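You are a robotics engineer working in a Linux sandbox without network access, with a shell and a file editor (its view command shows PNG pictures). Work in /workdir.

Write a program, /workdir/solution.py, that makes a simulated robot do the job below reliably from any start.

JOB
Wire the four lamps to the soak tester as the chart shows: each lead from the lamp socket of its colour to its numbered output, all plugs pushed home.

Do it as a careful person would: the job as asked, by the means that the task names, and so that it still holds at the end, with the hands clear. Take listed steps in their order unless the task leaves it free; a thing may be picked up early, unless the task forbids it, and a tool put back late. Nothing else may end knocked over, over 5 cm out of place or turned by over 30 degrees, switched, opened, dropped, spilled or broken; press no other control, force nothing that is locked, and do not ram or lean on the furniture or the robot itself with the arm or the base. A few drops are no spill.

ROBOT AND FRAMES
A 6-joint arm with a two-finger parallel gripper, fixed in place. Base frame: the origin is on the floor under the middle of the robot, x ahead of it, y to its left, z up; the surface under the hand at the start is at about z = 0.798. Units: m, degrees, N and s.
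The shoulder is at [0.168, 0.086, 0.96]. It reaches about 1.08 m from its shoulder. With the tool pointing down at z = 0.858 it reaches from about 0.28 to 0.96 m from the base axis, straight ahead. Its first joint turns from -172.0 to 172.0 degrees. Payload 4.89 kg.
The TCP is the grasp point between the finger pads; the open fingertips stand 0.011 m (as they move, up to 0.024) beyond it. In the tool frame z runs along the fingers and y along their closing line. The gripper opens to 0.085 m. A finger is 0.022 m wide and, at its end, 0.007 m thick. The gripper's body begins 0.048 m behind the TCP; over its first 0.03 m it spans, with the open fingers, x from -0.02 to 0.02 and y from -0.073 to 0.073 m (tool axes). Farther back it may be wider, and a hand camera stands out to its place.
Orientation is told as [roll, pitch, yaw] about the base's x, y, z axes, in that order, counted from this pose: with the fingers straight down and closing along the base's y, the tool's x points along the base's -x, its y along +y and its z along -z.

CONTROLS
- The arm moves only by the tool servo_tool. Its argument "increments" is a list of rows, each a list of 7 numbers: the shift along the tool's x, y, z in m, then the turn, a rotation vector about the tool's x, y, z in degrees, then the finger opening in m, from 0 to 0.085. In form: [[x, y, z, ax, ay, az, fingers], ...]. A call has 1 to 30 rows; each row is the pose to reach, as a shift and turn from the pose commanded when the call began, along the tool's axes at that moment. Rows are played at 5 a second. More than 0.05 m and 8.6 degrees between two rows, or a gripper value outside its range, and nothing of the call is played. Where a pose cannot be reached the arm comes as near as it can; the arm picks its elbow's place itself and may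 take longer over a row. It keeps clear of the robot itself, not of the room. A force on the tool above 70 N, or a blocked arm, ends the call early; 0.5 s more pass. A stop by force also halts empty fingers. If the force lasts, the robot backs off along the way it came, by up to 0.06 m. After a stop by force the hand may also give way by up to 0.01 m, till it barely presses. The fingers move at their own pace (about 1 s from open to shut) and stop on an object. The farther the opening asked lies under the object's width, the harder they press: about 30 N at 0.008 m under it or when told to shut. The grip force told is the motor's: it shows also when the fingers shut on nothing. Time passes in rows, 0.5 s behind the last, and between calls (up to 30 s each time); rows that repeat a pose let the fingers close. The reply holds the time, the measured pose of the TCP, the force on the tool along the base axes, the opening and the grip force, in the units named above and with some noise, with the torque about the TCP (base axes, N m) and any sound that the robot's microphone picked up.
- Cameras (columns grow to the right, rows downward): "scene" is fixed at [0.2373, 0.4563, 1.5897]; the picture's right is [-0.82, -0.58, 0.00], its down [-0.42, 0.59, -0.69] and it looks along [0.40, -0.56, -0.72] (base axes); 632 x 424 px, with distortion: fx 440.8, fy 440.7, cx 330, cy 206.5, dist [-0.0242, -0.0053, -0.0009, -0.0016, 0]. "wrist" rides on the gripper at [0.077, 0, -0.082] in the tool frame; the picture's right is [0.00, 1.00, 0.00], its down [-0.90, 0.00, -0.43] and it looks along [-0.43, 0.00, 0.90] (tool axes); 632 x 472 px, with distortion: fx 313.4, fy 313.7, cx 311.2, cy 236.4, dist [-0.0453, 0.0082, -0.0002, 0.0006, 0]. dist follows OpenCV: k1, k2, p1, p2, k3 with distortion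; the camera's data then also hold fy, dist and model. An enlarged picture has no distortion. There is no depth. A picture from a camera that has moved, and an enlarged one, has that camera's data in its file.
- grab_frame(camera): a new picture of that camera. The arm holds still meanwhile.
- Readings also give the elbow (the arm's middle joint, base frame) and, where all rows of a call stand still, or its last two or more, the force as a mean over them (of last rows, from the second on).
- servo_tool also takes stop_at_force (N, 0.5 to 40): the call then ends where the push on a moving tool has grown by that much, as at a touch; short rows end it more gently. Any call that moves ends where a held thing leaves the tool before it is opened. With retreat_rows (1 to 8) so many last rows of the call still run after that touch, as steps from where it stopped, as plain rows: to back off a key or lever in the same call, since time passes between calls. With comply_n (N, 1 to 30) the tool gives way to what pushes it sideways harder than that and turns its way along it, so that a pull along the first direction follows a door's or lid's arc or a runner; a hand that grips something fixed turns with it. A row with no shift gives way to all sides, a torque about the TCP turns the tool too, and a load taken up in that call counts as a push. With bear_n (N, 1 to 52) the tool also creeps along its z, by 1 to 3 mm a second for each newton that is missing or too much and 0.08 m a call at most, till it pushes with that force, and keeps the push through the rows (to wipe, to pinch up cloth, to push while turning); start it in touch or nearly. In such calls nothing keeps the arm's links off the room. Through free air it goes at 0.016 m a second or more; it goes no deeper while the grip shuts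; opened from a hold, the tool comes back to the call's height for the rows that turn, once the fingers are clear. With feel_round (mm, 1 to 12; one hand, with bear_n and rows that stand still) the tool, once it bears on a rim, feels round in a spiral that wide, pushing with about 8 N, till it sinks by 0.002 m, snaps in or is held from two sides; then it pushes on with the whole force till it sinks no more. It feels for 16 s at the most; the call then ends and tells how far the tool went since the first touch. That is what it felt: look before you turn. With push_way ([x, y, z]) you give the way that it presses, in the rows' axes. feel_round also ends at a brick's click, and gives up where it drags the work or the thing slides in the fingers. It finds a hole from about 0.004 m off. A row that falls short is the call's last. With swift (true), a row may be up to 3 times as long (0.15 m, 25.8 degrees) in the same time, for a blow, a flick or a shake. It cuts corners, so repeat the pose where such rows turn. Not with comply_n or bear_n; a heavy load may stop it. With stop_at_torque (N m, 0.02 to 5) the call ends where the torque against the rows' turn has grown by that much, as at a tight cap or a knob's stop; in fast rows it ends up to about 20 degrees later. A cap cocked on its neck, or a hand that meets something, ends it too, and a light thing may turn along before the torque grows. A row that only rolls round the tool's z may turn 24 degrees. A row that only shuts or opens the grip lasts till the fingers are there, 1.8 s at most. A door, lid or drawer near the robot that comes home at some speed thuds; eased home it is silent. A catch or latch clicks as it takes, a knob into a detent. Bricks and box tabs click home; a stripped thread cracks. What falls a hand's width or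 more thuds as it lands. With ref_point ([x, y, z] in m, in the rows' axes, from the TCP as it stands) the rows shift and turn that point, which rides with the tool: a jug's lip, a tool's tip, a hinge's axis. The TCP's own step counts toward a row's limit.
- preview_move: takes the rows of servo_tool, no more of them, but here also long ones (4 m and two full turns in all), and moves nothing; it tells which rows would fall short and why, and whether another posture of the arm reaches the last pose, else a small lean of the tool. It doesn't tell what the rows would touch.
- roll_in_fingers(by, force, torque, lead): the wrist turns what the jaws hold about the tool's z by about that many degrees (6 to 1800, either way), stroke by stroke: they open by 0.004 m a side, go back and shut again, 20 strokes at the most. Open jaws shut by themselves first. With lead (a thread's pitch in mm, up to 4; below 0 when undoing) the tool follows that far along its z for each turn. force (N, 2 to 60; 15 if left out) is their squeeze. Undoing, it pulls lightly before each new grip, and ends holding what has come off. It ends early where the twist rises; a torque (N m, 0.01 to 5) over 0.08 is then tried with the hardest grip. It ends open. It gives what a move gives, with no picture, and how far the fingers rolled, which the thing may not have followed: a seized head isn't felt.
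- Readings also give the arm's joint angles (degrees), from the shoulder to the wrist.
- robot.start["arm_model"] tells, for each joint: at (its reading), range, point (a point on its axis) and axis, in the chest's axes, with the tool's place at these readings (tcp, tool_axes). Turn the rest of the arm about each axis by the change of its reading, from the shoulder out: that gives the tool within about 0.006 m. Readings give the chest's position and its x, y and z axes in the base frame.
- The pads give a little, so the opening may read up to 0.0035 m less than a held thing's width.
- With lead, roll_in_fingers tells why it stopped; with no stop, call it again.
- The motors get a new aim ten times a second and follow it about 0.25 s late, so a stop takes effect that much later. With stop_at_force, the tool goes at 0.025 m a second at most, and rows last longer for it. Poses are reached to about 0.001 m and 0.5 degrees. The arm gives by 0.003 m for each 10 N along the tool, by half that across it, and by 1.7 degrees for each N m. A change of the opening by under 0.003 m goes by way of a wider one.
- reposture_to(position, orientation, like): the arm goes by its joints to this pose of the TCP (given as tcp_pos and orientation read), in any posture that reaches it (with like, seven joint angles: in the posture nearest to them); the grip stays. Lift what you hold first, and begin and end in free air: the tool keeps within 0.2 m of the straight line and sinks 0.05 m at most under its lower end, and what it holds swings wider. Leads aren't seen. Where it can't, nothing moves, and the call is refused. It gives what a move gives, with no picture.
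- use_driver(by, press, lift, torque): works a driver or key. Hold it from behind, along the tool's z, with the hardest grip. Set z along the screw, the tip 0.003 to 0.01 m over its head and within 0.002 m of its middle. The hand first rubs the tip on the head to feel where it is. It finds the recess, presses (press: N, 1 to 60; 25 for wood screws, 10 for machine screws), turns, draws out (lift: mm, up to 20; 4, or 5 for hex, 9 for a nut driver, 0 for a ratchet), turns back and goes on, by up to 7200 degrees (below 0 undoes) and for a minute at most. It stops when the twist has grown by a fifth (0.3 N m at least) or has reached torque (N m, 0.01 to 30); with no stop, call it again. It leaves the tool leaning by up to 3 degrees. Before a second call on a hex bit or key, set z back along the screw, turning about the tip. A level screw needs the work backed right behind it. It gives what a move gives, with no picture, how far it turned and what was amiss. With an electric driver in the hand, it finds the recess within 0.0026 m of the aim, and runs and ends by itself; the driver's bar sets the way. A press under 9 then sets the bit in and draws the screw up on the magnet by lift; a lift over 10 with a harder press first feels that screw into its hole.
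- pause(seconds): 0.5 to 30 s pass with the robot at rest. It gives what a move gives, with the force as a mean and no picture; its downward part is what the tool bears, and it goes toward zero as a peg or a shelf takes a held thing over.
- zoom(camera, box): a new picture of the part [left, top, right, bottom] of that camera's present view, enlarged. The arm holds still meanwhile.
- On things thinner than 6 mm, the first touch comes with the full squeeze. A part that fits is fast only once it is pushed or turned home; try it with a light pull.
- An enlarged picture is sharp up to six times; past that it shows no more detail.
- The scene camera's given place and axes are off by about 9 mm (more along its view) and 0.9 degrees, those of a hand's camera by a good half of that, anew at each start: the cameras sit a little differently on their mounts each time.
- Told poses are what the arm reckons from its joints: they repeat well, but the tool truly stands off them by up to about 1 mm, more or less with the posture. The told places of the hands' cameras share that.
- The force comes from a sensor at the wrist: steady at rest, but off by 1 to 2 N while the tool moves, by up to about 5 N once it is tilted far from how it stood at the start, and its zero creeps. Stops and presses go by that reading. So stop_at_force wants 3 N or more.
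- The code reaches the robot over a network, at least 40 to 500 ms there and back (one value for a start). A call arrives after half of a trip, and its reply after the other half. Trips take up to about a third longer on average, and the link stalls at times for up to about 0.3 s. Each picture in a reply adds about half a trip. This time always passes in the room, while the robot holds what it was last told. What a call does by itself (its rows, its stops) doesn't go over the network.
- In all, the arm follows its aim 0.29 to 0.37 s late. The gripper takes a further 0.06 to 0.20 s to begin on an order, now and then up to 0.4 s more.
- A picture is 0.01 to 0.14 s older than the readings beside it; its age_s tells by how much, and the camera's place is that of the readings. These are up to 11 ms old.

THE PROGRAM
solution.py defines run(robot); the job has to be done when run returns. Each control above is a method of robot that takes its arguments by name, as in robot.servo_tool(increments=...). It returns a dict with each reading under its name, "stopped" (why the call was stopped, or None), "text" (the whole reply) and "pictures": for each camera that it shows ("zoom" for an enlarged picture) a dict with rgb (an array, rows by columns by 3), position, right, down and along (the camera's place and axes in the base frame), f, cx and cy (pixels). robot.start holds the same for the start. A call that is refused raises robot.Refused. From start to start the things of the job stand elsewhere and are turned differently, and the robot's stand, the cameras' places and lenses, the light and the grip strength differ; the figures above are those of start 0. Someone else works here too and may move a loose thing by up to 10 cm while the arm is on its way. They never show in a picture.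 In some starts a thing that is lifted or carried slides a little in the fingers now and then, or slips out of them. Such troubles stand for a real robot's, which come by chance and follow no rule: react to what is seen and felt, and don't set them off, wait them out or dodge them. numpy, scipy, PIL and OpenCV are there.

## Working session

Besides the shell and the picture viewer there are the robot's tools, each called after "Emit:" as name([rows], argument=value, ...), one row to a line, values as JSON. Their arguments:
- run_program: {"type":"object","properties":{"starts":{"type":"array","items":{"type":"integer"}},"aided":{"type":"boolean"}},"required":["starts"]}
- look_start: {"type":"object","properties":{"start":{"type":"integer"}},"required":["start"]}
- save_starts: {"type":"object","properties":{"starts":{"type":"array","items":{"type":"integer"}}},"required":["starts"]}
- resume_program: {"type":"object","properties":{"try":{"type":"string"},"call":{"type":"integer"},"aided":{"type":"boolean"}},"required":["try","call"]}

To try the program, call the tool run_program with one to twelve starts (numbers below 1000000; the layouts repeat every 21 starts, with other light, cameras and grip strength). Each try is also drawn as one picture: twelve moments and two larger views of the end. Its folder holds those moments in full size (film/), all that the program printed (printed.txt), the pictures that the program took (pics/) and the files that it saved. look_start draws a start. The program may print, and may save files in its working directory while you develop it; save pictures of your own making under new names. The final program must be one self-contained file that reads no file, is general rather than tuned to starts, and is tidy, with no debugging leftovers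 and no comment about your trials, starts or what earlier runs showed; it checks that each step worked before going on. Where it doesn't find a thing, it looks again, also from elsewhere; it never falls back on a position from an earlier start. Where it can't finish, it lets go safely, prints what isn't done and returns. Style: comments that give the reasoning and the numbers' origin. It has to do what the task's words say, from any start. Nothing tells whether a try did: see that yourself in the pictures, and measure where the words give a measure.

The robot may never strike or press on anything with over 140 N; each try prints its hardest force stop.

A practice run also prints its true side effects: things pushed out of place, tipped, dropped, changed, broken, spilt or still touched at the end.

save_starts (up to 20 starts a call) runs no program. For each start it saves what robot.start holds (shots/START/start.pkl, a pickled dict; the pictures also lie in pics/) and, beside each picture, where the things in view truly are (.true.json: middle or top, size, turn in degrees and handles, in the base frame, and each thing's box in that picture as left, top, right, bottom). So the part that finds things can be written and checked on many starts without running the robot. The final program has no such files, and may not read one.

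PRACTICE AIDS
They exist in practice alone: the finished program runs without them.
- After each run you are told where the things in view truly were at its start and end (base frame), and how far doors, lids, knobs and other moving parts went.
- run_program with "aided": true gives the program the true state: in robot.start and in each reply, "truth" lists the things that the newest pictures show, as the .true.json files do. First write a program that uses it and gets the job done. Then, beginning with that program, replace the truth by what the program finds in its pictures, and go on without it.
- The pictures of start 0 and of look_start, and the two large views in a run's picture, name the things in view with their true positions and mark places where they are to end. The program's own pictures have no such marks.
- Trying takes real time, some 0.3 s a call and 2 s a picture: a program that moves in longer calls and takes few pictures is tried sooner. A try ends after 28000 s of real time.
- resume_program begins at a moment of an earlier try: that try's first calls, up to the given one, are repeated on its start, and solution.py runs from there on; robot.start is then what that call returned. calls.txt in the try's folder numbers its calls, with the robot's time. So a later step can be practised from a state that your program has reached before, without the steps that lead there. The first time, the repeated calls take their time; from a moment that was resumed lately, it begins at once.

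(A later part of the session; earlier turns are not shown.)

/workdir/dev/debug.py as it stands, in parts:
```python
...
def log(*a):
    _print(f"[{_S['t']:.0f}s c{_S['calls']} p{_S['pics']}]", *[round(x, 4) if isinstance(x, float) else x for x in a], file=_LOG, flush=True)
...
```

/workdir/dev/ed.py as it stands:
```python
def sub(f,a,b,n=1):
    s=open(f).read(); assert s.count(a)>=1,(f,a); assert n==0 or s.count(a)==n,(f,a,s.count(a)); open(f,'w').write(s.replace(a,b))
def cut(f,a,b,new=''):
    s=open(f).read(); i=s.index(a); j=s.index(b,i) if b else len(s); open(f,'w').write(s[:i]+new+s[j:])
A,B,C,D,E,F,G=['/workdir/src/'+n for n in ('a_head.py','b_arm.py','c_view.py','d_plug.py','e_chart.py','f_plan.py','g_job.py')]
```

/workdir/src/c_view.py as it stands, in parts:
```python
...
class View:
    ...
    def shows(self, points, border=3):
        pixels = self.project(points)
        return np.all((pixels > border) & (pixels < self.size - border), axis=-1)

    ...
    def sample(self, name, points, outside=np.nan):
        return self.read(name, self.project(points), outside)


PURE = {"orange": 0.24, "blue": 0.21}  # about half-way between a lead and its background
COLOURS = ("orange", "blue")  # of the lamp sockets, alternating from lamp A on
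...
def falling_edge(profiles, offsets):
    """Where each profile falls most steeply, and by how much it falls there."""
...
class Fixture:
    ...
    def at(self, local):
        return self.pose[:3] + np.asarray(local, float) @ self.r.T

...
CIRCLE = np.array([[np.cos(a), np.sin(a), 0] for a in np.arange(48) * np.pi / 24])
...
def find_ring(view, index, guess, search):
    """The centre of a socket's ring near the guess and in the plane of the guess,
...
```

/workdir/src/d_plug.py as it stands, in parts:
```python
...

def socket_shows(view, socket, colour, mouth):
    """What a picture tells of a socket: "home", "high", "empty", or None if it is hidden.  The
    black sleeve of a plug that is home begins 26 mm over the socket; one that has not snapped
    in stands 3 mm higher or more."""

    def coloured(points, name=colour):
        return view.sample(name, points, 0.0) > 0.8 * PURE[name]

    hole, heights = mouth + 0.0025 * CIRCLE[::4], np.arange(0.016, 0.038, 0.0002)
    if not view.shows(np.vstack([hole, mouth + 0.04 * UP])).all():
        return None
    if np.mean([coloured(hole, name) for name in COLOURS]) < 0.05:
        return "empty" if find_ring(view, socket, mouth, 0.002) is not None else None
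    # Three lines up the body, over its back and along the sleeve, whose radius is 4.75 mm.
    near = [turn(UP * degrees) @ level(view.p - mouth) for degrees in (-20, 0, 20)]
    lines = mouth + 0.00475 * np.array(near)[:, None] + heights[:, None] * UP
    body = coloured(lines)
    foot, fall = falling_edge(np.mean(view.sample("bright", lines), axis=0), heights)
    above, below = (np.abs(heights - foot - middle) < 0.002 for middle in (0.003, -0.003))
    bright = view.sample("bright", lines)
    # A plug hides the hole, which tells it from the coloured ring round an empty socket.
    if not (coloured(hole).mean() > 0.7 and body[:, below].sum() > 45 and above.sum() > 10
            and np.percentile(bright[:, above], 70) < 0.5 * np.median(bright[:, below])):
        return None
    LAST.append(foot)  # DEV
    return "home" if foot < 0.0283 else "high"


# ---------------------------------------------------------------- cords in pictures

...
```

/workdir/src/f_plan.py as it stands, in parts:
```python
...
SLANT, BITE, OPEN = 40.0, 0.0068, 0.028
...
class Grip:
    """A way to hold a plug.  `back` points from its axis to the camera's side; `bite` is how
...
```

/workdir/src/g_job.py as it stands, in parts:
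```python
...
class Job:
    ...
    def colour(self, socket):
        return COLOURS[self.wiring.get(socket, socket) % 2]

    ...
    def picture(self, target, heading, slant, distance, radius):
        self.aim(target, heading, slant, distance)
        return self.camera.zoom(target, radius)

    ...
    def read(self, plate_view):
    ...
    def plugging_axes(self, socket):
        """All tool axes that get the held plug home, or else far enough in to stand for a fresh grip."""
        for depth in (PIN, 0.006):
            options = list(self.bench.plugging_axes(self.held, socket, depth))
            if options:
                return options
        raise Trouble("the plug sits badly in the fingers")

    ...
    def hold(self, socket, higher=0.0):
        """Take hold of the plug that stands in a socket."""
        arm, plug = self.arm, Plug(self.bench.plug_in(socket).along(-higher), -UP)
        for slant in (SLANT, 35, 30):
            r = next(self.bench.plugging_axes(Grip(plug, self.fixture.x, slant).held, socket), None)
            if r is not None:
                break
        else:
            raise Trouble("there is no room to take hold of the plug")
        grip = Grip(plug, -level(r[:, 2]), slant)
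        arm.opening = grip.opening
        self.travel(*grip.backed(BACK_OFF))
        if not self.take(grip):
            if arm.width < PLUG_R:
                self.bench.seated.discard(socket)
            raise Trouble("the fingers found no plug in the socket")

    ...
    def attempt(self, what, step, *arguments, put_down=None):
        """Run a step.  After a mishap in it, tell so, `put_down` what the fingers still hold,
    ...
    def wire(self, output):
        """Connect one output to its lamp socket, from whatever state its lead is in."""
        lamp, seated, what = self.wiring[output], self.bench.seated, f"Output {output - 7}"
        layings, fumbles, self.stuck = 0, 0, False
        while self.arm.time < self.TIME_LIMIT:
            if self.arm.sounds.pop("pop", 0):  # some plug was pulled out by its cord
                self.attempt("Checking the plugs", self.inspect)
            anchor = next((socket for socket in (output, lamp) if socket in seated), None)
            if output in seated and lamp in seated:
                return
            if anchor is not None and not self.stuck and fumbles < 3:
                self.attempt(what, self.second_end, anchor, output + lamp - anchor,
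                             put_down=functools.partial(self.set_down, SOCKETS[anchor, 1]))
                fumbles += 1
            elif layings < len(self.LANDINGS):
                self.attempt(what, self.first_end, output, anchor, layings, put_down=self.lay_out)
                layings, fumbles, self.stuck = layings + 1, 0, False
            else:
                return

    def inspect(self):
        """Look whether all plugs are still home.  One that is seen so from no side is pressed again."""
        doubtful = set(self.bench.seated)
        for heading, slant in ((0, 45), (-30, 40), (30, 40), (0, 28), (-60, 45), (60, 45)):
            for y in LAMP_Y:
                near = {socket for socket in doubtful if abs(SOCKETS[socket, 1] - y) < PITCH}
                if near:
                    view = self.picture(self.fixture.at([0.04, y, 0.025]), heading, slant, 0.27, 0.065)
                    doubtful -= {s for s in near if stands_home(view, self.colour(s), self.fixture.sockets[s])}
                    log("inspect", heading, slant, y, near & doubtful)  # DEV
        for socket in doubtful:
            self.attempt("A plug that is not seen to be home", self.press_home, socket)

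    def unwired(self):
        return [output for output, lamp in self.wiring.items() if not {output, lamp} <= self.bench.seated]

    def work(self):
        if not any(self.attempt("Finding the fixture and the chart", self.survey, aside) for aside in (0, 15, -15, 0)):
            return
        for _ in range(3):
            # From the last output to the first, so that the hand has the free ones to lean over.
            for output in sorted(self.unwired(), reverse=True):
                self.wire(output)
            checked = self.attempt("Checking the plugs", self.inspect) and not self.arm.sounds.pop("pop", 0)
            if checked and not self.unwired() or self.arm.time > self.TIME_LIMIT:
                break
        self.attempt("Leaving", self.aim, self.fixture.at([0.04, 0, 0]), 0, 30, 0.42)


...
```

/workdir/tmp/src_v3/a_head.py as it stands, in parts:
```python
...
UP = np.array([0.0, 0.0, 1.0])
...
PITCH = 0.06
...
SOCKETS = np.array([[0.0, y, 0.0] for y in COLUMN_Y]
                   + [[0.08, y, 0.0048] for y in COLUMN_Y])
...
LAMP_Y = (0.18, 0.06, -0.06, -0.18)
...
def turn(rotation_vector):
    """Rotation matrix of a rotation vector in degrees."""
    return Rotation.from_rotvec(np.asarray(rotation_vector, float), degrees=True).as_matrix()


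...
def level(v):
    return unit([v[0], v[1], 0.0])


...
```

```bash
cd /workdir; cat > tmp/e30.py <<'EOF'
exec(open('dev/ed.py').read())
cut(D,'def socket_shows(','# ---------------------------------------------------------------- cords in','''def socket_shows(view, socket, colour, mouth):
    """What a picture tells of a socket: "home", "high", "empty", or None if it is hidden.  The
    black sleeve of a plug that is home seems to begin 27 mm over the socket, give or take 0.7;
    one that has not snapped in stands 3 mm higher or more."""

    def coloured(points, name=colour):
        return view.sample(name, points, 0.0) > 0.8 * PURE[name]

    hole, heights = mouth + 0.0025 * CIRCLE[::4], np.arange(0.016, 0.038, 0.0002)
    if not view.shows(np.vstack([hole, mouth + 0.04 * UP])).all():
        return None
    if np.mean([coloured(hole, name) for name in COLOURS]) < 0.05:
        return "empty" if find_ring(view, socket, mouth, 0.002) is not None else None
    # Three lines up the body, over its back and along the sleeve, whose radius is 4.75 mm.
    near = [turn(UP * degrees) @ level(view.p - mouth) for degrees in (-20, 0, 20)]
    lines = mouth + 0.00475 * np.array(near)[:, None] + heights[:, None] * UP
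    bright = view.sample("bright", lines)
    foot, _ = falling_edge(bright.mean(0), heights)
    above, below = (np.abs(heights - foot - middle) < 0.002 for middle in (0.003, -0.003))
    # A plug hides the hole, which tells it from the coloured ring round an empty socket.
    if not (coloured(hole).mean() > 0.7 and coloured(lines)[:, below].sum() > 45 and above.sum() > 10
            and np.percentile(bright[:, above], 70) < 0.5 * np.median(bright[:, below])):
        return None
    return "home" if foot < 0.0287 else "high"


''')
cut(G,'    def inspect(self):','    def unwired(self):','''    def inspect(self):
        """Look whether all plugs are still home.  Each was heard and felt to snap in, so one that is
        hidden from all sides is pressed again only if a pop was heard that nothing else explains."""
        pops = self.arm.sounds.pop("pop", 0)
        shown = {socket: set() for socket in self.bench.seated}
        for heading, slant in ((0, 45), (-30, 42), (30, 42), (-60, 45), (60, 45), (0, 34)):
            for y in LAMP_Y:
                near = [s for s in shown if abs(SOCKETS[s, 1] - y) < PITCH and not shown[s] & {"home", "empty"}]
                if near:
                    view = self.picture(self.fixture.at([0.04, y, 0.025]), heading, slant, 0.27, 0.065)
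                    for s in near:
                        shown[s].add(socket_shows(view, s, self.colour(s), self.fixture.sockets[s]))
                    log("inspect", heading, slant, y, {s: shown[s] for s in near if "home" not in shown[s]})  # DEV
        empty = {s for s in shown if "empty" in shown[s]}
        high = {s for s in shown if "high" in shown[s] and not shown[s] & {"home", "empty"}}
        hidden = {s for s in shown if shown[s] == {None}}
        log("verdict", pops, empty, high, hidden)  # DEV
        self.bench.seated -= empty
        for socket in high | hidden if pops > len(empty | high) else high:
            self.attempt("A plug that is not seen to be home", self.press_home, socket)

''')
sub(G,'''            if self.arm.sounds.pop("pop", 0):  # some plug''','''            if self.arm.sounds["pop"]:  # some plug''')
sub(G,'''and not self.arm.sounds.pop("pop", 0)
''','''and not self.arm.sounds["pop"]
''')
sub(G,'''        for slant in (SLANT, 35, 30):
            r = next(self.bench.plugging_axes(Grip(plug, self.fixture.x, slant).held, socket), None)
            if r is not None:
                break
''','''        # Along the row of outputs the hand would lie on the neighbours' cords.
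        roomiest = self.fixture.heading(0 if socket < 8 else -40)
        for slant in (SLANT, 35, 30):
            r = max(self.bench.plugging_axes(Grip(plug, self.fixture.x, slant).held, socket),
                    key=lambda r: r[:, 2] @ roomiest, default=None)
            if r is not None:
                break
''')
EOF
python3 tmp/e30.py; dev/build.sh; python3 dev/lint.py; grep -n "seated" src/g_job.py
```

```text
1900 solution.py
long 1362 122
long 1470 122
long 1472 121
long 1563 242
long 1590 149
long 1758 126
long 1835 147
long 1845 141
long 1854 184
long 1864 179
long 1873 132
long 1878 210
long 1893 141
long 1895 140
142:    def seated_plugs(self):
143:        return [self.bench.plug_in(socket) for socket in self.bench.seated]
147:        seated = self.seated_plugs()
148:        found = {c: [settle(plug, view, self.fixture) for plug in find_plugs(view, c, self.fixture, seated)]
151:        return found[colour], plugs, cord_points(view, self.fixture, plugs + seated)
256:        sockets = [self.bench.plug_in(s) for s in self.bench.seated | set(range(8))]
503:        self.bench.seated.discard(socket)
514:                self.bench.seated.add(socket)
552:                self.bench.seated.discard(socket)
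564:        """Take hold of a seated plug and pull it out."""
635:        self.strayed = output not in self.bench.seated
653:        lamp, seated, what = self.wiring[output], self.bench.seated, f"Output {output - 7}"
658:            anchor = next((socket for socket in (output, lamp) if socket in seated), None)
659:            if output in seated and lamp in seated:
675:        shown = {socket: set() for socket in self.bench.seated}
688:        self.bench.seated -= empty
693:        return [output for output, lamp in self.wiring.items() if not {output, lamp} <= self.bench.seated]
```

Emit:
run_program(starts=[0,1,4,5,9,10,11,13,16,18,7,2], aided=true)

```text
start 0: the program ran to its end; ended at 823 s after 483 calls; force stops 0; side effects: none; picture: runs/025_start0/film.png
truly, at the start (base frame, m): orange test lead middle [0.624, 0.036, 0.743]; orange plug middle [0.477, 0.023, 0.747], turned -79.0 degrees; orange plug middle [0.77, 0.027, 0.747], turned -95.0 degrees; blue test lead middle [0.605, -0.558, 0.743]; blue plug middle [0.458, -0.551, 0.747], turned -93.0 degrees; orange test lead middle [0.532, 0.064, 0.743]; orange plug middle [0.388, 0.059, 0.747], turned -87.0 degrees; orange plug middle [0.676, 0.067, 0.747], turned -89.0 degrees; blue test lead middle [0.663, -0.628, 0.743]; blue plug middle [0.52, -0.609, 0.747], turned -97.0 degrees; blue plug middle [0.806, -0.644, 0.747], turned -95.0 degrees; orange test lead middle [0.54, 0.122, 0.743]; orange plug middle [0.394, 0.115, 0.747], turned -88.0 degrees; orange plug middle [0.687, 0.127, 0.747], turned -88.0 degrees; blue test lead middle [0.571, -0.627, 0.745]; blue plug middle [0.426, -0.644, 0.747], turned -88.0 degrees
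truly, at the end (base frame, m): orange test lead middle [0.639, -0.476, 0.842]; orange plug middle [0.675, -0.47, 0.813], turned -141.0 degrees; orange plug middle [0.595, -0.41, 0.808], turned 151.0 degrees; blue test lead middle [0.633, -0.418, 0.857]; blue plug middle [0.675, -0.41, 0.814], turned -157.0 degrees; blue plug middle [0.596, -0.35, 0.809], turned 125.0 degrees; orange test lead middle [0.649, -0.288, 0.874]; orange plug middle [0.675, -0.23, 0.813], turned -158.0 degrees; orange plug middle [0.595, -0.29, 0.808], turned 116.0 degrees; blue test lead middle [0.631, -0.299, 0.851]; blue plug middle [0.595, -0.23, 0.808], turned -100.0 degrees; blue plug middle [0.675, -0.291, 0.814], turned 33.0 degrees; orange test lead middle [0.627, -0.136, 0.852]; orange plug middle [0.675, -0.17, 0.813], turned -141.0 degrees; orange plug middle [0.595, -0.05, 0.808], turned 105.0 degrees; blue test lead middle [0.653, -0.428, 0.875]
All eight leads are plugged in as the chart shows.

start 1: the program ran to its end; ended at 1130 s after 664 calls; force stops 0; side effects: none; picture: runs/025_start1/film.png
truly, at the start (base frame, m): orange test lead middle [0.6, 0.188, 0.743]; orange plug middle [0.453, 0.196, 0.747], turned -93.0 degrees; orange plug middle [0.746, 0.179, 0.747], turned -93.0 degrees; blue test lead middle [0.58, -0.406, 0.743]; blue plug middle [0.434, -0.402, 0.747], turned -91.0 degrees; blue plug middle [0.727, -0.408, 0.747], turned -91.0 degrees; orange test lead middle [0.716, 0.26, 0.743]; orange plug middle [0.573, 0.251, 0.747], turned -88.0 degrees; orange plug middle [0.859, 0.271, 0.747], turned -87.0 degrees; blue test lead middle [0.713, -0.445, 0.743]; blue plug middle [0.57, -0.443, 0.748], turned -93.0 degrees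; blue plug middle [0.857, -0.436, 0.748], turned -84.0 degrees; orange test lead middle [0.624, 0.305, 0.744]; orange plug middle [0.49, 0.365, 0.747], turned -114.0 degrees; orange plug middle [0.755, 0.238, 0.748], turned -118.0 degrees; blue test lead middle [0.637, -0.472, 0.743]
truly, at the end (base frame, m): orange test lead middle [0.679, -0.328, 0.848]; orange plug middle [0.725, -0.32, 0.813], turned -160.0 degrees; orange plug middle [0.645, -0.26, 0.808], turned 118.0 degrees; blue test lead middle [0.698, -0.281, 0.874]; blue plug middle [0.725, -0.2, 0.813], turned -171.0 degrees; blue plug middle [0.645, -0.32, 0.808], turned 99.0 degrees; orange test lead middle [0.699, -0.141, 0.871]; orange plug middle [0.725, -0.08, 0.813], turned -172.0 degrees; orange plug middle [0.646, -0.14, 0.809], turned 135.0 degrees; blue test lead middle [0.679, -0.267, 0.859]; blue plug middle [0.645, -0.2, 0.808], turned -96.0 degrees; blue plug middle [0.725, -0.26, 0.813], turned 31.0 degrees; orange test lead middle [0.685, 0.051, 0.858]; orange plug middle [0.725, -0.02, 0.814], turned 137.0 degrees; orange plug middle [0.645, 0.1, 0.808], turned -174.0 degrees; blue test lead middle [0.686, -0.147, 0.853]
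All eight leads are plugged in as the chart shows.

start 4: the program ran to its end; ended at 1062 s after 586 calls; force stops 0; side effects: none; picture: runs/025_start4/film.png
truly, at the start (base frame, m): orange test lead middle [0.49, 0.128, 0.743]; orange plug middle [0.343, 0.128, 0.747], turned -89.0 degrees; orange plug middle [0.637, 0.13, 0.747], turned -87.0 degrees; blue test lead middle [0.578, -0.465, 0.743]; blue plug middle [0.432, -0.478, 0.747], turned -85.0 degrees; blue plug middle [0.725, -0.451, 0.747], turned -85.0 degrees; orange test lead middle [0.606, 0.139, 0.743]; orange plug middle [0.463, 0.151, 0.747], turned -94.0 degrees; orange plug middle [0.749, 0.127, 0.747], turned -95.0 degrees; blue test lead middle [0.495, -0.488, 0.743]; blue plug middle [0.352, -0.496, 0.747], turned -86.0 degrees; blue plug middle [0.639, -0.478, 0.747], turned -86.0 degrees; orange test lead middle [0.551, 0.193, 0.743]; orange plug middle [0.405, 0.213, 0.747], turned -98.0 degrees; orange plug middle [0.696, 0.172, 0.747], turned -98.0 degrees; blue test lead middle [0.55, -0.555, 0.743]
truly, at the end (base frame, m): orange test lead middle [0.601, -0.188, 0.875]; orange plug middle [0.625, -0.13, 0.813], turned -151.0 degrees; orange plug middle [0.545, -0.19, 0.808], turned 132.0 degrees; blue test lead middle [0.603, -0.331, 0.872]; blue plug middle [0.625, -0.25, 0.813], turned -158.0 degrees; blue plug middle [0.545, -0.37, 0.808], turned 99.0 degrees; orange test lead middle [0.582, -0.376, 0.851]; orange plug middle [0.625, -0.37, 0.813], turned -158.0 degrees; orange plug middle [0.545, -0.31, 0.808], turned 139.0 degrees; blue test lead middle [0.58, -0.316, 0.859]; blue plug middle [0.625, -0.31, 0.814], turned -159.0 degrees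; blue plug middle [0.545, -0.25, 0.808], turned 114.0 degrees; orange test lead middle [0.574, -0.036, 0.852]; orange plug middle [0.625, -0.07, 0.814], turned -161.0 degrees; orange plug middle [0.544, 0.05, 0.809], turned 91.0 degrees; blue test lead middle [0.581, -0.196, 0.845]
All eight leads are plugged in as the chart shows.

start 5: the program ran to its end; ended at 907 s after 544 calls; force stops 0; side effects: none; picture: runs/025_start5/film.png
truly, at the start (base frame, m): orange test lead middle [0.658, 0.092, 0.743]; orange plug middle [0.511, 0.086, 0.747], turned -88.0 degrees; orange plug middle [0.804, 0.096, 0.747], turned -88.0 degrees; blue test lead middle [0.64, -0.514, 0.743]; blue plug middle [0.494, -0.51, 0.747], turned -91.0 degrees; blue plug middle [0.787, -0.517, 0.747], turned -91.0 degrees; orange test lead middle [0.724, 0.127, 0.743]; orange plug middle [0.581, 0.132, 0.747], turned -92.0 degrees; orange plug middle [0.868, 0.122, 0.747], turned -92.0 degrees; blue test lead middle [0.657, -0.551, 0.743]; blue plug middle [0.513, -0.55, 0.747], turned -90.0 degrees; blue plug middle [0.801, -0.55, 0.747], turned -90.0 degrees; orange test lead middle [0.696, 0.178, 0.743]; orange plug middle [0.549, 0.167, 0.747], turned -86.0 degrees; orange plug middle [0.842, 0.188, 0.747], turned -86.0 degrees; blue test lead middle [0.733, -0.626, 0.743]
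truly, at the end (base frame, m): orange test lead middle [0.729, -0.428, 0.849]; orange plug middle [0.775, -0.419, 0.814], turned -163.0 degrees; orange plug middle [0.695, -0.36, 0.808], turned 118.0 degrees; blue test lead middle [0.722, -0.368, 0.855]; blue plug middle [0.775, -0.36, 0.813], turned -155.0 degrees; blue plug middle [0.694, -0.3, 0.809], turned 100.0 degrees; orange test lead middle [0.746, -0.237, 0.876]; orange plug middle [0.775, -0.18, 0.814], turned -156.0 degrees; orange plug middle [0.695, -0.24, 0.808], turned 102.0 degrees; blue test lead middle [0.745, -0.378, 0.874]; blue plug middle [0.695, -0.42, 0.808], turned -119.0 degrees; blue plug middle [0.774, -0.299, 0.814], turned 29.0 degrees; orange test lead middle [0.727, -0.086, 0.852]; orange plug middle [0.775, -0.12, 0.814], turned -141.0 degrees; orange plug middle [0.695, 0.0, 0.808], turned 103.0 degrees; blue test lead middle [0.735, -0.246, 0.857]
All eight leads are plugged in as the chart shows.

start 9: the program ran to its end; ended at 997 s after 530 calls; force stops 0; side effects: none; picture: runs/025_start9/film.png
truly, at the start (base frame, m): orange test lead middle [0.558, -0.279, 0.743]; orange plug middle [0.455, -0.175, 0.747], turned -136.0 degrees; orange plug middle [0.66, -0.385, 0.747], turned -136.0 degrees; blue test lead middle [0.133, -0.709, 0.743]; blue plug middle [0.026, -0.609, 0.747], turned -133.0 degrees; blue plug middle [0.241, -0.809, 0.747], turned -133.0 degrees; orange test lead middle [0.589, -0.254, 0.743]; orange plug middle [0.491, -0.149, 0.747], turned -137.0 degrees; orange plug middle [0.689, -0.358, 0.747], turned -137.0 degrees; blue test lead middle [0.179, -0.797, 0.743]; blue plug middle [0.082, -0.69, 0.747], turned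 -137.0 degrees; blue plug middle [0.277, -0.902, 0.747], turned -137.0 degrees; orange test lead middle [0.708, -0.315, 0.743]; orange plug middle [0.613, -0.202, 0.747], turned -140.0 degrees; orange plug middle [0.801, -0.428, 0.747], turned -140.0 degrees; blue test lead middle [0.105, -0.795, 0.743]
truly, at the end (base frame, m): orange test lead middle [0.249, -0.712, 0.847]; orange plug middle [0.287, -0.739, 0.813], turned 152.0 degrees; orange plug middle [0.272, -0.64, 0.808], turned 81.0 degrees; blue test lead middle [0.29, -0.667, 0.858]; blue plug middle [0.329, -0.696, 0.814], turned 143.0 degrees; blue plug middle [0.315, -0.598, 0.808], turned 69.0 degrees; orange test lead middle [0.396, -0.589, 0.876]; orange plug middle [0.456, -0.569, 0.813], turned 156.0 degrees; orange plug middle [0.357, -0.555, 0.808], turned 69.0 degrees; blue test lead middle [0.3, -0.694, 0.871]; blue plug middle [0.372, -0.654, 0.814], turned 162.0 degrees; blue plug middle [0.23, -0.683, 0.808], turned 48.0 degrees; orange test lead middle [0.488, -0.51, 0.872]; orange plug middle [0.541, -0.485, 0.813], turned 173.0 degrees; orange plug middle [0.442, -0.47, 0.808], turned 58.0 degrees; blue test lead middle [0.379, -0.587, 0.852]
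All eight leads are plugged in as the chart shows.

start 10: the program ran to its end; ended at 945 s after 544 calls; force stops 0; side effects: none; picture: runs/025_start10/film.png
truly, at the start (base frame, m): orange test lead middle [0.299, 0.404, 0.743]; orange plug middle [0.194, 0.302, 0.747], turned -46.0 degrees; orange plug middle [0.406, 0.506, 0.747], turned -46.0 degrees; blue test lead middle [0.722, 0.001, 0.743]; blue plug middle [0.622, -0.106, 0.747], turned -42.0 degrees; blue plug middle [0.82, 0.11, 0.747], turned -42.0 degrees; orange test lead middle [0.34, 0.508, 0.744]; orange plug middle [0.229, 0.416, 0.747], turned -48.0 degrees; orange plug middle [0.458, 0.589, 0.747], turned -56.0 degrees; blue test lead middle [0.729, -0.047, 0.743]; blue plug middle [0.63, -0.151, 0.747], turned -44.0 degrees; blue plug middle [0.828, 0.058, 0.747], turned -44.0 degrees; orange test lead middle [0.235, 0.468, 0.743]; orange plug middle [0.156, 0.345, 0.747], turned -30.0 degrees; orange plug middle [0.321, 0.586, 0.747], turned -35.0 degrees; blue test lead middle [0.787, -0.064, 0.743]
truly, at the end (base frame, m): orange test lead middle [0.511, 0.344, 0.872]; orange plug middle [0.484, 0.4, 0.813], turned -105.0 degrees; orange plug middle [0.47, 0.301, 0.808], turned -177.0 degrees; blue test lead middle [0.673, 0.152, 0.857]; blue plug middle [0.696, 0.188, 0.813], turned -104.0 degrees; blue plug middle [0.598, 0.173, 0.808], turned 157.0 degrees; orange test lead middle [0.711, 0.107, 0.848]; orange plug middle [0.739, 0.145, 0.813], turned -99.0 degrees; orange plug middle [0.64, 0.131, 0.808], turned 144.0 degrees; blue test lead middle [0.688, 0.153, 0.875]; blue plug middle [0.683, 0.089, 0.808], turned -59.0 degrees; blue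 plug middle [0.654, 0.23, 0.813], turned 70.0 degrees; orange test lead middle [0.593, 0.258, 0.872]; orange plug middle [0.569, 0.315, 0.813], turned -118.0 degrees; orange plug middle [0.555, 0.216, 0.808], turned 157.0 degrees; blue test lead middle [0.591, 0.24, 0.855]
All eight leads are plugged in as the chart shows.

start 11: the program ran to its end; ended at 1352 s after 686 calls; force stops 0; side effects: none; picture: runs/025_start11/film.png
truly, at the start (base frame, m): orange test lead middle [0.608, 0.073, 0.743]; orange plug middle [0.461, 0.075, 0.747], turned -91.0 degrees; orange plug middle [0.755, 0.07, 0.747], turned -91.0 degrees; blue test lead middle [0.711, -0.487, 0.743]; blue plug middle [0.565, -0.492, 0.747], turned -88.0 degrees; blue plug middle [0.858, -0.48, 0.747], turned -88.0 degrees; orange test lead middle [0.736, 0.146, 0.743]; orange plug middle [0.593, 0.141, 0.747], turned -87.0 degrees; orange plug middle [0.88, 0.155, 0.747], turned -85.0 degrees; blue test lead middle [0.687, -0.558, 0.745]; blue plug middle [0.546, -0.536, 0.747], turned -102.0 degrees; blue plug middle [0.831, -0.56, 0.747], turned -91.0 degrees; orange test lead middle [0.693, 0.214, 0.744]; orange plug middle [0.548, 0.187, 0.747], turned -82.0 degrees; orange plug middle [0.838, 0.237, 0.747], turned -82.0 degrees; blue test lead middle [0.641, -0.551, 0.743]
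truly, at the end (base frame, m): orange test lead middle [0.677, -0.085, 0.845]; orange plug middle [0.725, -0.12, 0.814], turned -150.0 degrees; orange plug middle [0.645, 0.0, 0.809], turned 135.0 degrees; blue test lead middle [0.688, -0.058, 0.88]; blue plug middle [0.645, -0.06, 0.808], turned -100.0 degrees; blue plug middle [0.725, -0.001, 0.814], turned 26.0 degrees; orange test lead middle [0.682, -0.423, 0.853]; orange plug middle [0.725, -0.42, 0.813], turned -179.0 degrees; orange plug middle [0.644, -0.36, 0.809], turned 124.0 degrees; blue test lead middle [0.698, -0.378, 0.875]; blue plug middle [0.646, -0.42, 0.809], turned -111.0 degrees; blue plug middle [0.726, -0.3, 0.814], turned 30.0 degrees; orange test lead middle [0.713, -0.232, 0.864]; orange plug middle [0.725, -0.179, 0.814], turned -123.0 degrees; orange plug middle [0.646, -0.24, 0.808], turned 121.0 degrees; blue test lead middle [0.679, -0.367, 0.85]
All eight leads are plugged in as the chart shows.

start 13: the program ran to its end; ended at 1083 s after 566 calls; force stops 0; side effects: none; picture: runs/025_start13/film.png
truly, at the start (base frame, m): orange test lead middle [0.329, 0.455, 0.743]; orange plug middle [0.22, 0.357, 0.747], turned -48.0 degrees; orange plug middle [0.439, 0.552, 0.747], turned -48.0 degrees; blue test lead middle [0.755, 0.043, 0.743]; blue plug middle [0.657, -0.066, 0.747], turned -42.0 degrees; blue plug middle [0.853, 0.152, 0.747], turned -42.0 degrees; orange test lead middle [0.301, 0.487, 0.743]; orange plug middle [0.199, 0.386, 0.747], turned -45.0 degrees; orange plug middle [0.402, 0.589, 0.747], turned -45.0 degrees; blue test lead middle [0.795, 0.027, 0.743]; blue plug middle [0.696, -0.078, 0.747], turned -43.0 degrees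; blue plug middle [0.892, 0.132, 0.747], turned -43.0 degrees; orange test lead middle [0.304, 0.59, 0.743]; orange plug middle [0.215, 0.472, 0.747], turned -37.0 degrees; orange plug middle [0.393, 0.706, 0.747], turned -37.0 degrees; blue test lead middle [0.9, 0.07, 0.743]
truly, at the end (base frame, m): orange test lead middle [0.752, 0.148, 0.848]; orange plug middle [0.774, 0.18, 0.813], turned -97.0 degrees; orange plug middle [0.676, 0.166, 0.808], turned 178.0 degrees; blue test lead middle [0.708, 0.187, 0.856]; blue plug middle [0.732, 0.223, 0.813], turned -114.0 degrees; blue plug middle [0.633, 0.209, 0.808], turned 167.0 degrees; orange test lead middle [0.618, 0.285, 0.878]; orange plug middle [0.604, 0.351, 0.813], turned -135.0 degrees; orange plug middle [0.59, 0.251, 0.808], turned 158.0 degrees; blue test lead middle [0.73, 0.195, 0.869]; blue plug middle [0.689, 0.266, 0.813], turned -105.0 degrees; blue plug middle [0.718, 0.124, 0.808], turned 151.0 degrees; orange test lead middle [0.505, 0.383, 0.851]; orange plug middle [0.562, 0.393, 0.813], turned -98.0 degrees; orange plug middle [0.421, 0.42, 0.808], turned 148.0 degrees; blue test lead middle [0.621, 0.272, 0.857]
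All eight leads are plugged in as the chart shows.

start 16: the program ran to its end; ended at 793 s after 497 calls; force stops 0; side effects: none; picture: runs/025_start16/film.png
truly, at the start (base frame, m): orange test lead middle [0.485, -0.22, 0.743]; orange plug middle [0.388, -0.109, 0.747], turned -137.0 degrees; orange plug middle [0.571, -0.339, 0.747], turned -146.0 degrees; blue test lead middle [0.034, -0.652, 0.746]; blue plug middle [-0.058, -0.54, 0.747], turned -133.0 degrees; blue plug middle [0.078, -0.787, 0.747], turned -172.0 degrees; orange test lead middle [0.557, -0.263, 0.743]; orange plug middle [0.464, -0.153, 0.747], turned -135.0 degrees; orange plug middle [0.639, -0.381, 0.747], turned -149.0 degrees; blue test lead middle [0.145, -0.73, 0.743]; blue plug middle [0.027, -0.65, 0.747], turned -130.0 degrees; blue plug middle [0.272, -0.798, 0.747], turned -115.0 degrees; orange test lead middle [0.561, -0.187, 0.743]; orange plug middle [0.474, -0.069, 0.747], turned -144.0 degrees; orange plug middle [0.648, -0.306, 0.747], turned -144.0 degrees; blue test lead middle [0.06, -0.717, 0.743]
truly, at the end (base frame, m): orange test lead middle [0.18, -0.644, 0.852]; orange plug middle [0.216, -0.668, 0.813], turned 174.0 degrees; orange plug middle [0.201, -0.569, 0.808], turned 65.0 degrees; blue test lead middle [0.223, -0.601, 0.858]; blue plug middle [0.258, -0.625, 0.813], turned -148.0 degrees; blue plug middle [0.244, -0.527, 0.808], turned 20.0 degrees; orange test lead middle [0.325, -0.518, 0.876]; orange plug middle [0.386, -0.499, 0.813], turned 154.0 degrees; orange plug middle [0.286, -0.484, 0.809], turned 78.0 degrees; blue test lead middle [0.229, -0.624, 0.868]; blue plug middle [0.301, -0.583, 0.814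], turned 175.0 degrees; blue plug middle [0.159, -0.612, 0.808], turned 28.0 degrees; orange test lead middle [0.418, -0.398, 0.852]; orange plug middle [0.428, -0.455, 0.814], turned 175.0 degrees; orange plug middle [0.455, -0.314, 0.809], turned 53.0 degrees; blue test lead middle [0.307, -0.515, 0.852]
All eight leads are plugged in as the chart shows.

start 18: the program ran to its end; ended at 981 s after 622 calls; force stops 0; side effects: none; picture: runs/025_start18/film.png
truly, at the start (base frame, m): orange test lead middle [0.68, 0.158, 0.743]; orange plug middle [0.536, 0.131, 0.747], turned -80.0 degrees; orange plug middle [0.824, 0.183, 0.747], turned -80.0 degrees; blue test lead middle [0.629, -0.477, 0.743]; blue plug middle [0.484, -0.459, 0.747], turned -97.0 degrees; blue plug middle [0.775, -0.494, 0.747], turned -97.0 degrees; orange test lead middle [0.593, 0.155, 0.745]; orange plug middle [0.449, 0.158, 0.747], turned -91.0 degrees; orange plug middle [0.735, 0.136, 0.747], turned -99.0 degrees; blue test lead middle [0.533, -0.506, 0.743]; blue plug middle [0.389, -0.501, 0.747], turned -92.0 degrees; blue plug middle [0.677, -0.509, 0.747], turned -92.0 degrees; orange test lead middle [0.603, 0.213, 0.743]; orange plug middle [0.458, 0.236, 0.747], turned -99.0 degrees; orange plug middle [0.747, 0.188, 0.747], turned -99.0 degrees; blue test lead middle [0.575, -0.556, 0.743]
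truly, at the end (base frame, m): orange test lead middle [0.659, -0.192, 0.864]; orange plug middle [0.675, -0.13, 0.813], turned -142.0 degrees; orange plug middle [0.595, -0.19, 0.808], turned 134.0 degrees; blue test lead middle [0.621, -0.318, 0.858]; blue plug middle [0.675, -0.31, 0.813], turned -174.0 degrees; blue plug middle [0.595, -0.25, 0.808], turned 95.0 degrees; orange test lead middle [0.632, -0.377, 0.845]; orange plug middle [0.675, -0.37, 0.813], turned -126.0 degrees; orange plug middle [0.595, -0.31, 0.808], turned 97.0 degrees; blue test lead middle [0.653, -0.332, 0.87]; blue plug middle [0.675, -0.25, 0.813], turned -174.0 degrees; blue plug middle [0.596, -0.37, 0.809], turned 95.0 degrees; orange test lead middle [0.629, -0.037, 0.851]; orange plug middle [0.675, -0.07, 0.813], turned -141.0 degrees; orange plug middle [0.595, 0.05, 0.808], turned 101.0 degrees; blue test lead middle [0.637, -0.195, 0.855]
All eight leads are plugged in as the chart shows.

start 7: the program ran to its end; ended at 842 s after 556 calls; force stops 0; side effects: none; picture: runs/025_start7/film.png
truly, at the start (base frame, m): orange test lead middle [0.618, 0.202, 0.743]; orange plug middle [0.473, 0.179, 0.747], turned -81.0 degrees; orange plug middle [0.763, 0.228, 0.747], turned -80.0 degrees; blue test lead middle [0.647, -0.418, 0.743]; blue plug middle [0.501, -0.404, 0.747], turned -95.0 degrees; blue plug middle [0.793, -0.431, 0.747], turned -95.0 degrees; orange test lead middle [0.662, 0.203, 0.744]; orange plug middle [0.525, 0.246, 0.747], turned -110.0 degrees; orange plug middle [0.803, 0.173, 0.747], turned -100.0 degrees; blue test lead middle [0.555, -0.44, 0.743]; blue plug middle [0.411, -0.44, 0.747], turned -89.0 degrees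; blue plug middle [0.698, -0.437, 0.747], turned -89.0 degrees; orange test lead middle [0.53, 0.226, 0.743]; orange plug middle [0.392, 0.177, 0.747], turned -71.0 degrees; orange plug middle [0.669, 0.275, 0.747], turned -71.0 degrees; blue test lead middle [0.538, -0.502, 0.743]
truly, at the end (base frame, m): orange test lead middle [0.653, -0.137, 0.871]; orange plug middle [0.675, -0.079, 0.814], turned -158.0 degrees; orange plug middle [0.594, -0.14, 0.809], turned 147.0 degrees; blue test lead middle [0.623, -0.268, 0.858]; blue plug middle [0.675, -0.26, 0.813], turned -177.0 degrees; blue plug middle [0.594, -0.2, 0.809], turned 112.0 degrees; orange test lead middle [0.624, 0.016, 0.857]; orange plug middle [0.675, -0.02, 0.813], turned 21.0 degrees; orange plug middle [0.594, 0.1, 0.809], turned -55.0 degrees; blue test lead middle [0.651, -0.28, 0.87]; blue plug middle [0.675, -0.2, 0.813], turned -152.0 degrees; blue plug middle [0.594, -0.32, 0.809], turned 92.0 degrees; orange test lead middle [0.64, -0.322, 0.847]; orange plug middle [0.675, -0.32, 0.813], turned -140.0 degrees; orange plug middle [0.595, -0.26, 0.808], turned -176.0 degrees; blue test lead middle [0.629, -0.148, 0.85]
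All eight leads are plugged in as the chart shows.

start 2: the program ran to its end; ended at 820 s after 504 calls; force stops 0; side effects: none; picture: runs/025_start2/film.png
truly, at the start (base frame, m): orange test lead middle [0.526, 0.175, 0.743]; orange plug middle [0.379, 0.182, 0.747], turned -92.0 degrees; orange plug middle [0.673, 0.173, 0.747], turned -90.0 degrees; blue test lead middle [0.634, -0.42, 0.743]; orange test lead middle [0.602, 0.204, 0.743]; orange plug middle [0.462, 0.236, 0.747], turned -103.0 degrees; orange plug middle [0.742, 0.172, 0.747], turned -105.0 degrees; blue test lead middle [0.625, -0.472, 0.743]; blue plug middle [0.483, -0.457, 0.747], turned -96.0 degrees; blue plug middle [0.768, -0.486, 0.747], turned -96.0 degrees; orange test lead middle [0.532, 0.253, 0.743]; orange plug middle [0.386, 0.239, 0.747], turned -85.0 degrees; orange plug middle [0.678, 0.265, 0.747], turned -85.0 degrees; blue test lead middle [0.553, -0.484, 0.743]; blue plug middle [0.406, -0.471, 0.747], turned -95.0 degrees; blue plug middle [0.699, -0.494, 0.747], turned -94.0 degrees
truly, at the end (base frame, m): orange test lead middle [0.627, 0.012, 0.852]; orange plug middle [0.675, -0.02, 0.813], turned -142.0 degrees; orange plug middle [0.595, 0.1, 0.808], turned 118.0 degrees; blue test lead middle [0.631, -0.267, 0.861]; blue plug middle [0.675, -0.26, 0.813], turned -159.0 degrees; blue plug middle [0.595, -0.2, 0.808], turned 120.0 degrees; orange test lead middle [0.638, -0.134, 0.879]; orange plug middle [0.675, -0.08, 0.814], turned -168.0 degrees; orange plug middle [0.595, -0.14, 0.808], turned 106.0 degrees; blue test lead middle [0.631, -0.147, 0.854]; blue plug middle [0.675, -0.14, 0.814], turned -150.0 degrees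; blue plug middle [0.595, -0.08, 0.808], turned 101.0 degrees; orange test lead middle [0.642, -0.322, 0.852]; orange plug middle [0.675, -0.32, 0.814], turned -143.0 degrees; orange plug middle [0.595, -0.26, 0.808], turned 153.0 degrees; blue test lead middle [0.657, -0.277, 0.87]
All eight leads are plugged in as the chart shows.
```

```bash
cd /workdir; cp -r src tmp/src_v4; for d in runs/025_*; do echo "== $d"; grep -E "PRINT|STOP|REACH|verdict|heard:.*(pop|thud)|> (press_home|unplug|set_down|lay_out|move_by_cord|fetch_from_lamps)" $d/log.txt | cut -c1-170; done
```

```text
== runs/025_start0
[820s c481 p85] verdict 0 set() set() set()
[823s c483 p85] PRINT All eight leads are plugged in as the chart shows.
== runs/025_start1
[78s c48 p12] PRINT Output 8: the free end cannot be gripped where it lies.
[83s c52 p12] > unplug 15
[93s c58 p12] SOUND heard: pop
[319s c187 p32] PRINT Output 6: the free end cannot be gripped where it lies.
[324s c191 p32] > unplug 13
[334s c197 p32] SOUND heard: pop
[570s c334 p54] PRINT Output 4: the free end cannot be gripped where it lies.
[576s c338 p54] > unplug 11
[586s c344 p54] SOUND heard: pop
[640s c373 p59] STOP stopped in row 7: the force on the tool changed by as much as was asked; the commanded pose now lies on the row's line, as far along as the tool got
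[640s c373 p59] PRINT Output 4: the fingers landed on something.
[728s c425 p68] PRINT Output 3: the plug sits badly in the fingers.
[729s c426 p68] > lay_out
[754s c433 p68] STOP stopped in row 8: the force on the tool changed by as much as was asked; the commanded pose now lies on the row's line, as far along as the tool got
[821s c472 p75] PRINT Output 3: the free end cannot be gripped where it lies.
[826s c476 p75] > unplug 10
[837s c482 p75] SOUND heard: pop
[890s c511 p80] STOP stopped in row 7: the force on the tool changed by as much as was asked; the commanded pose now lies on the row's line, as far along as the tool got
[1127s c662 p107] verdict 0 set() set() set()
[1130s c664 p107] PRINT All eight leads are plugged in as the chart shows.
== runs/025_start10
[82s c46 p11] PRINT Output 8: the free end cannot be gripped where it lies.
[87s c50 p11] > unplug 15
[98s c56 p11] SOUND heard: pop
[523s c292 p47] PRINT Output 4: the free end cannot be gripped where it lies.
[528s c296 p47] > unplug 11
[539s c302 p47] SOUND heard: pop
[941s c542 p89] verdict 0 set() set() set()
[945s c544 p89] PRINT All eight leads are plugged in as the chart shows.
== runs/025_start11
[92s c47 p11] PRINT Output 8: the free end cannot be gripped where it lies.
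[98s c51 p11] > unplug 15
[109s c57 p11] SOUND heard: pop
[211s c109 p19] STOP stopped in row 4: the force on the tool changed by as much as was asked; the commanded pose now lies on the row's line, as far along as the tool got
[211s c109 p19] PRINT Output 7: the fingers landed on something.
[950s c481 p65] PRINT Output 2: the plug sits badly in the fingers.
[952s c482 p65] > lay_out
[977s c489 p65] STOP stopped in row 6: the force on the tool changed by as much as was asked; the commanded pose now lies on the row's line, as far along as the tool got
[1046s c523 p70] PRINT Output 2: the free end cannot be gripped where it lies.
[1052s c527 p70] > unplug 9
[1064s c533 p70] SOUND heard: pop
[1115s c557 p74] PRINT Output 2: the free end cannot be gripped where it lies.
[1121s c561 p74] > unplug 9
[1134s c567 p74] SOUND heard: pop
[1348s c684 p95] verdict 0 set() set() set()
[1352s c686 p95] PRINT All eight leads are plugged in as the chart shows.
== runs/025_start13
[503s c258 p43] PRINT Output 4: the free end cannot be gripped where it lies.
[509s c262 p43] > unplug 11
[521s c268 p43] SOUND heard: pop
[782s c402 p64] PRINT Output 2: the free end cannot be gripped where it lies.
[788s c406 p64] > unplug 9
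[800s c412 p64] SOUND heard: pop
[845s c433 p67] PRINT Output 2: the free end cannot be gripped where it lies.
[851s c437 p67] > unplug 9
[862s c443 p67] SOUND heard: pop
[1080s c564 p89] verdict 0 set() set() set()
[1083s c566 p89] PRINT All eight leads are plugged in as the chart shows.
== runs/025_start16
[31s c24 p8] STOP stopped in row 7: the force on the tool changed by as much as was asked; the commanded pose now lies on the row's line, as far along as the tool got
[689s c420 p68] PRINT Output 1: the free end cannot be gripped where it lies.
[693s c424 p68] > unplug 8
[703s c430 p68] SOUND heard: pop
[790s c495 p81] verdict 0 set() set() set()
[793s c497 p81] PRINT All eight leads are plugged in as the chart shows.
== runs/025_start18
[75s c48 p12] PRINT Output 8: the free end cannot be gripped where it lies.
[79s c52 p12] > unplug 15
[89s c58 p12] SOUND heard: pop
[214s c134 p24] PRINT Output 7: the free end cannot be gripped where it lies.
[219s c138 p24] > unplug 14
[228s c144 p24] SOUND heard: pop
[357s c222 p37] PRINT Output 6: the free end cannot be gripped where it lies.
[361s c226 p37] > unplug 13
[371s c232 p37] SOUND heard: pop
[773s c481 p79] PRINT Output 2: the free end cannot be gripped where it lies.
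[778s c485 p79] > unplug 9
[788s c491 p79] SOUND heard: pop
[978s c620 p104] verdict 0 set() set() set()
[981s c622 p104] PRINT All eight leads are plugged in as the chart shows.
== runs/025_start2
[439s c264 p45] PRINT Output 4: the free end cannot be gripped where it lies.
[444s c268 p45] > unplug 11
[454s c274 p45] SOUND heard: pop
[817s c502 p83] verdict 0 set() set() set()
[820s c504 p83] PRINT All eight leads are plugged in as the chart shows.
== runs/025_start4
[396s c215 p39] PRINT Output 5: the free end cannot be gripped where it lies.
[402s c219 p39] > unplug 12
[413s c225 p39] SOUND heard: pop
[666s c360 p61] PRINT Output 3: the free end cannot be gripped where it lies.
[672s c364 p61] > unplug 10
[684s c370 p61] SOUND heard: pop
[839s c455 p75] PRINT Output 2: the free end cannot be gripped where it lies.
[845s c459 p75] > unplug 9
[857s c465 p75] SOUND heard: pop
[1059s c584 p97] verdict 0 set() set() set()
[1062s c586 p97] PRINT All eight leads are plugged in as the chart shows.
== runs/025_start5
[78s c47 p11] PRINT Output 8: the free end cannot be gripped where it lies.
[82s c51 p11] > unplug 15
[93s c57 p11] SOUND heard: pop
[790s c460 p74] PRINT Output 1: the free end cannot be gripped where it lies.
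[795s c464 p74] > unplug 8
[806s c470 p74] SOUND heard: pop
[905s c542 p90] verdict 0 set() set() set()
[907s c544 p90] PRINT All eight leads are plugged in as the chart shows.
== runs/025_start7
[158s c104 p21] PRINT Output 7: the free end cannot be gripped where it lies.
[162s c108 p21] > unplug 14
[171s c114 p21] SOUND heard: pop
[384s c250 p44] PRINT Output 5: the free end cannot be gripped where it lies.
[389s c254 p44] > unplug 12
[399s c260 p44] SOUND heard: pop
[480s c312 p52] STOP stopped in row 5: the force on the tool changed by as much as was asked; the commanded pose now lies on the row's line, as far along as the tool got
[480s c312 p52] PRINT Output 4: the fingers landed on something.
[840s c554 p93] verdict 0 set() set() set()
[842s c556 p93] PRINT All eight leads are plugged in as the chart shows.
== runs/025_start9
[86s c46 p11] PRINT Output 8: the free end cannot be gripped where it lies.
[92s c50 p11] > unplug 15
[104s c56 p11] SOUND heard: pop
[249s c130 p22] PRINT Output 7: the free end cannot be gripped where it lies.
[254s c134 p22] > unplug 14
[265s c140 p22] SOUND heard: pop
[993s c528 p85] verdict 0 set() set() set()
[997s c530 p85] PRINT All eight leads are plugged in as the chart shows.
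```

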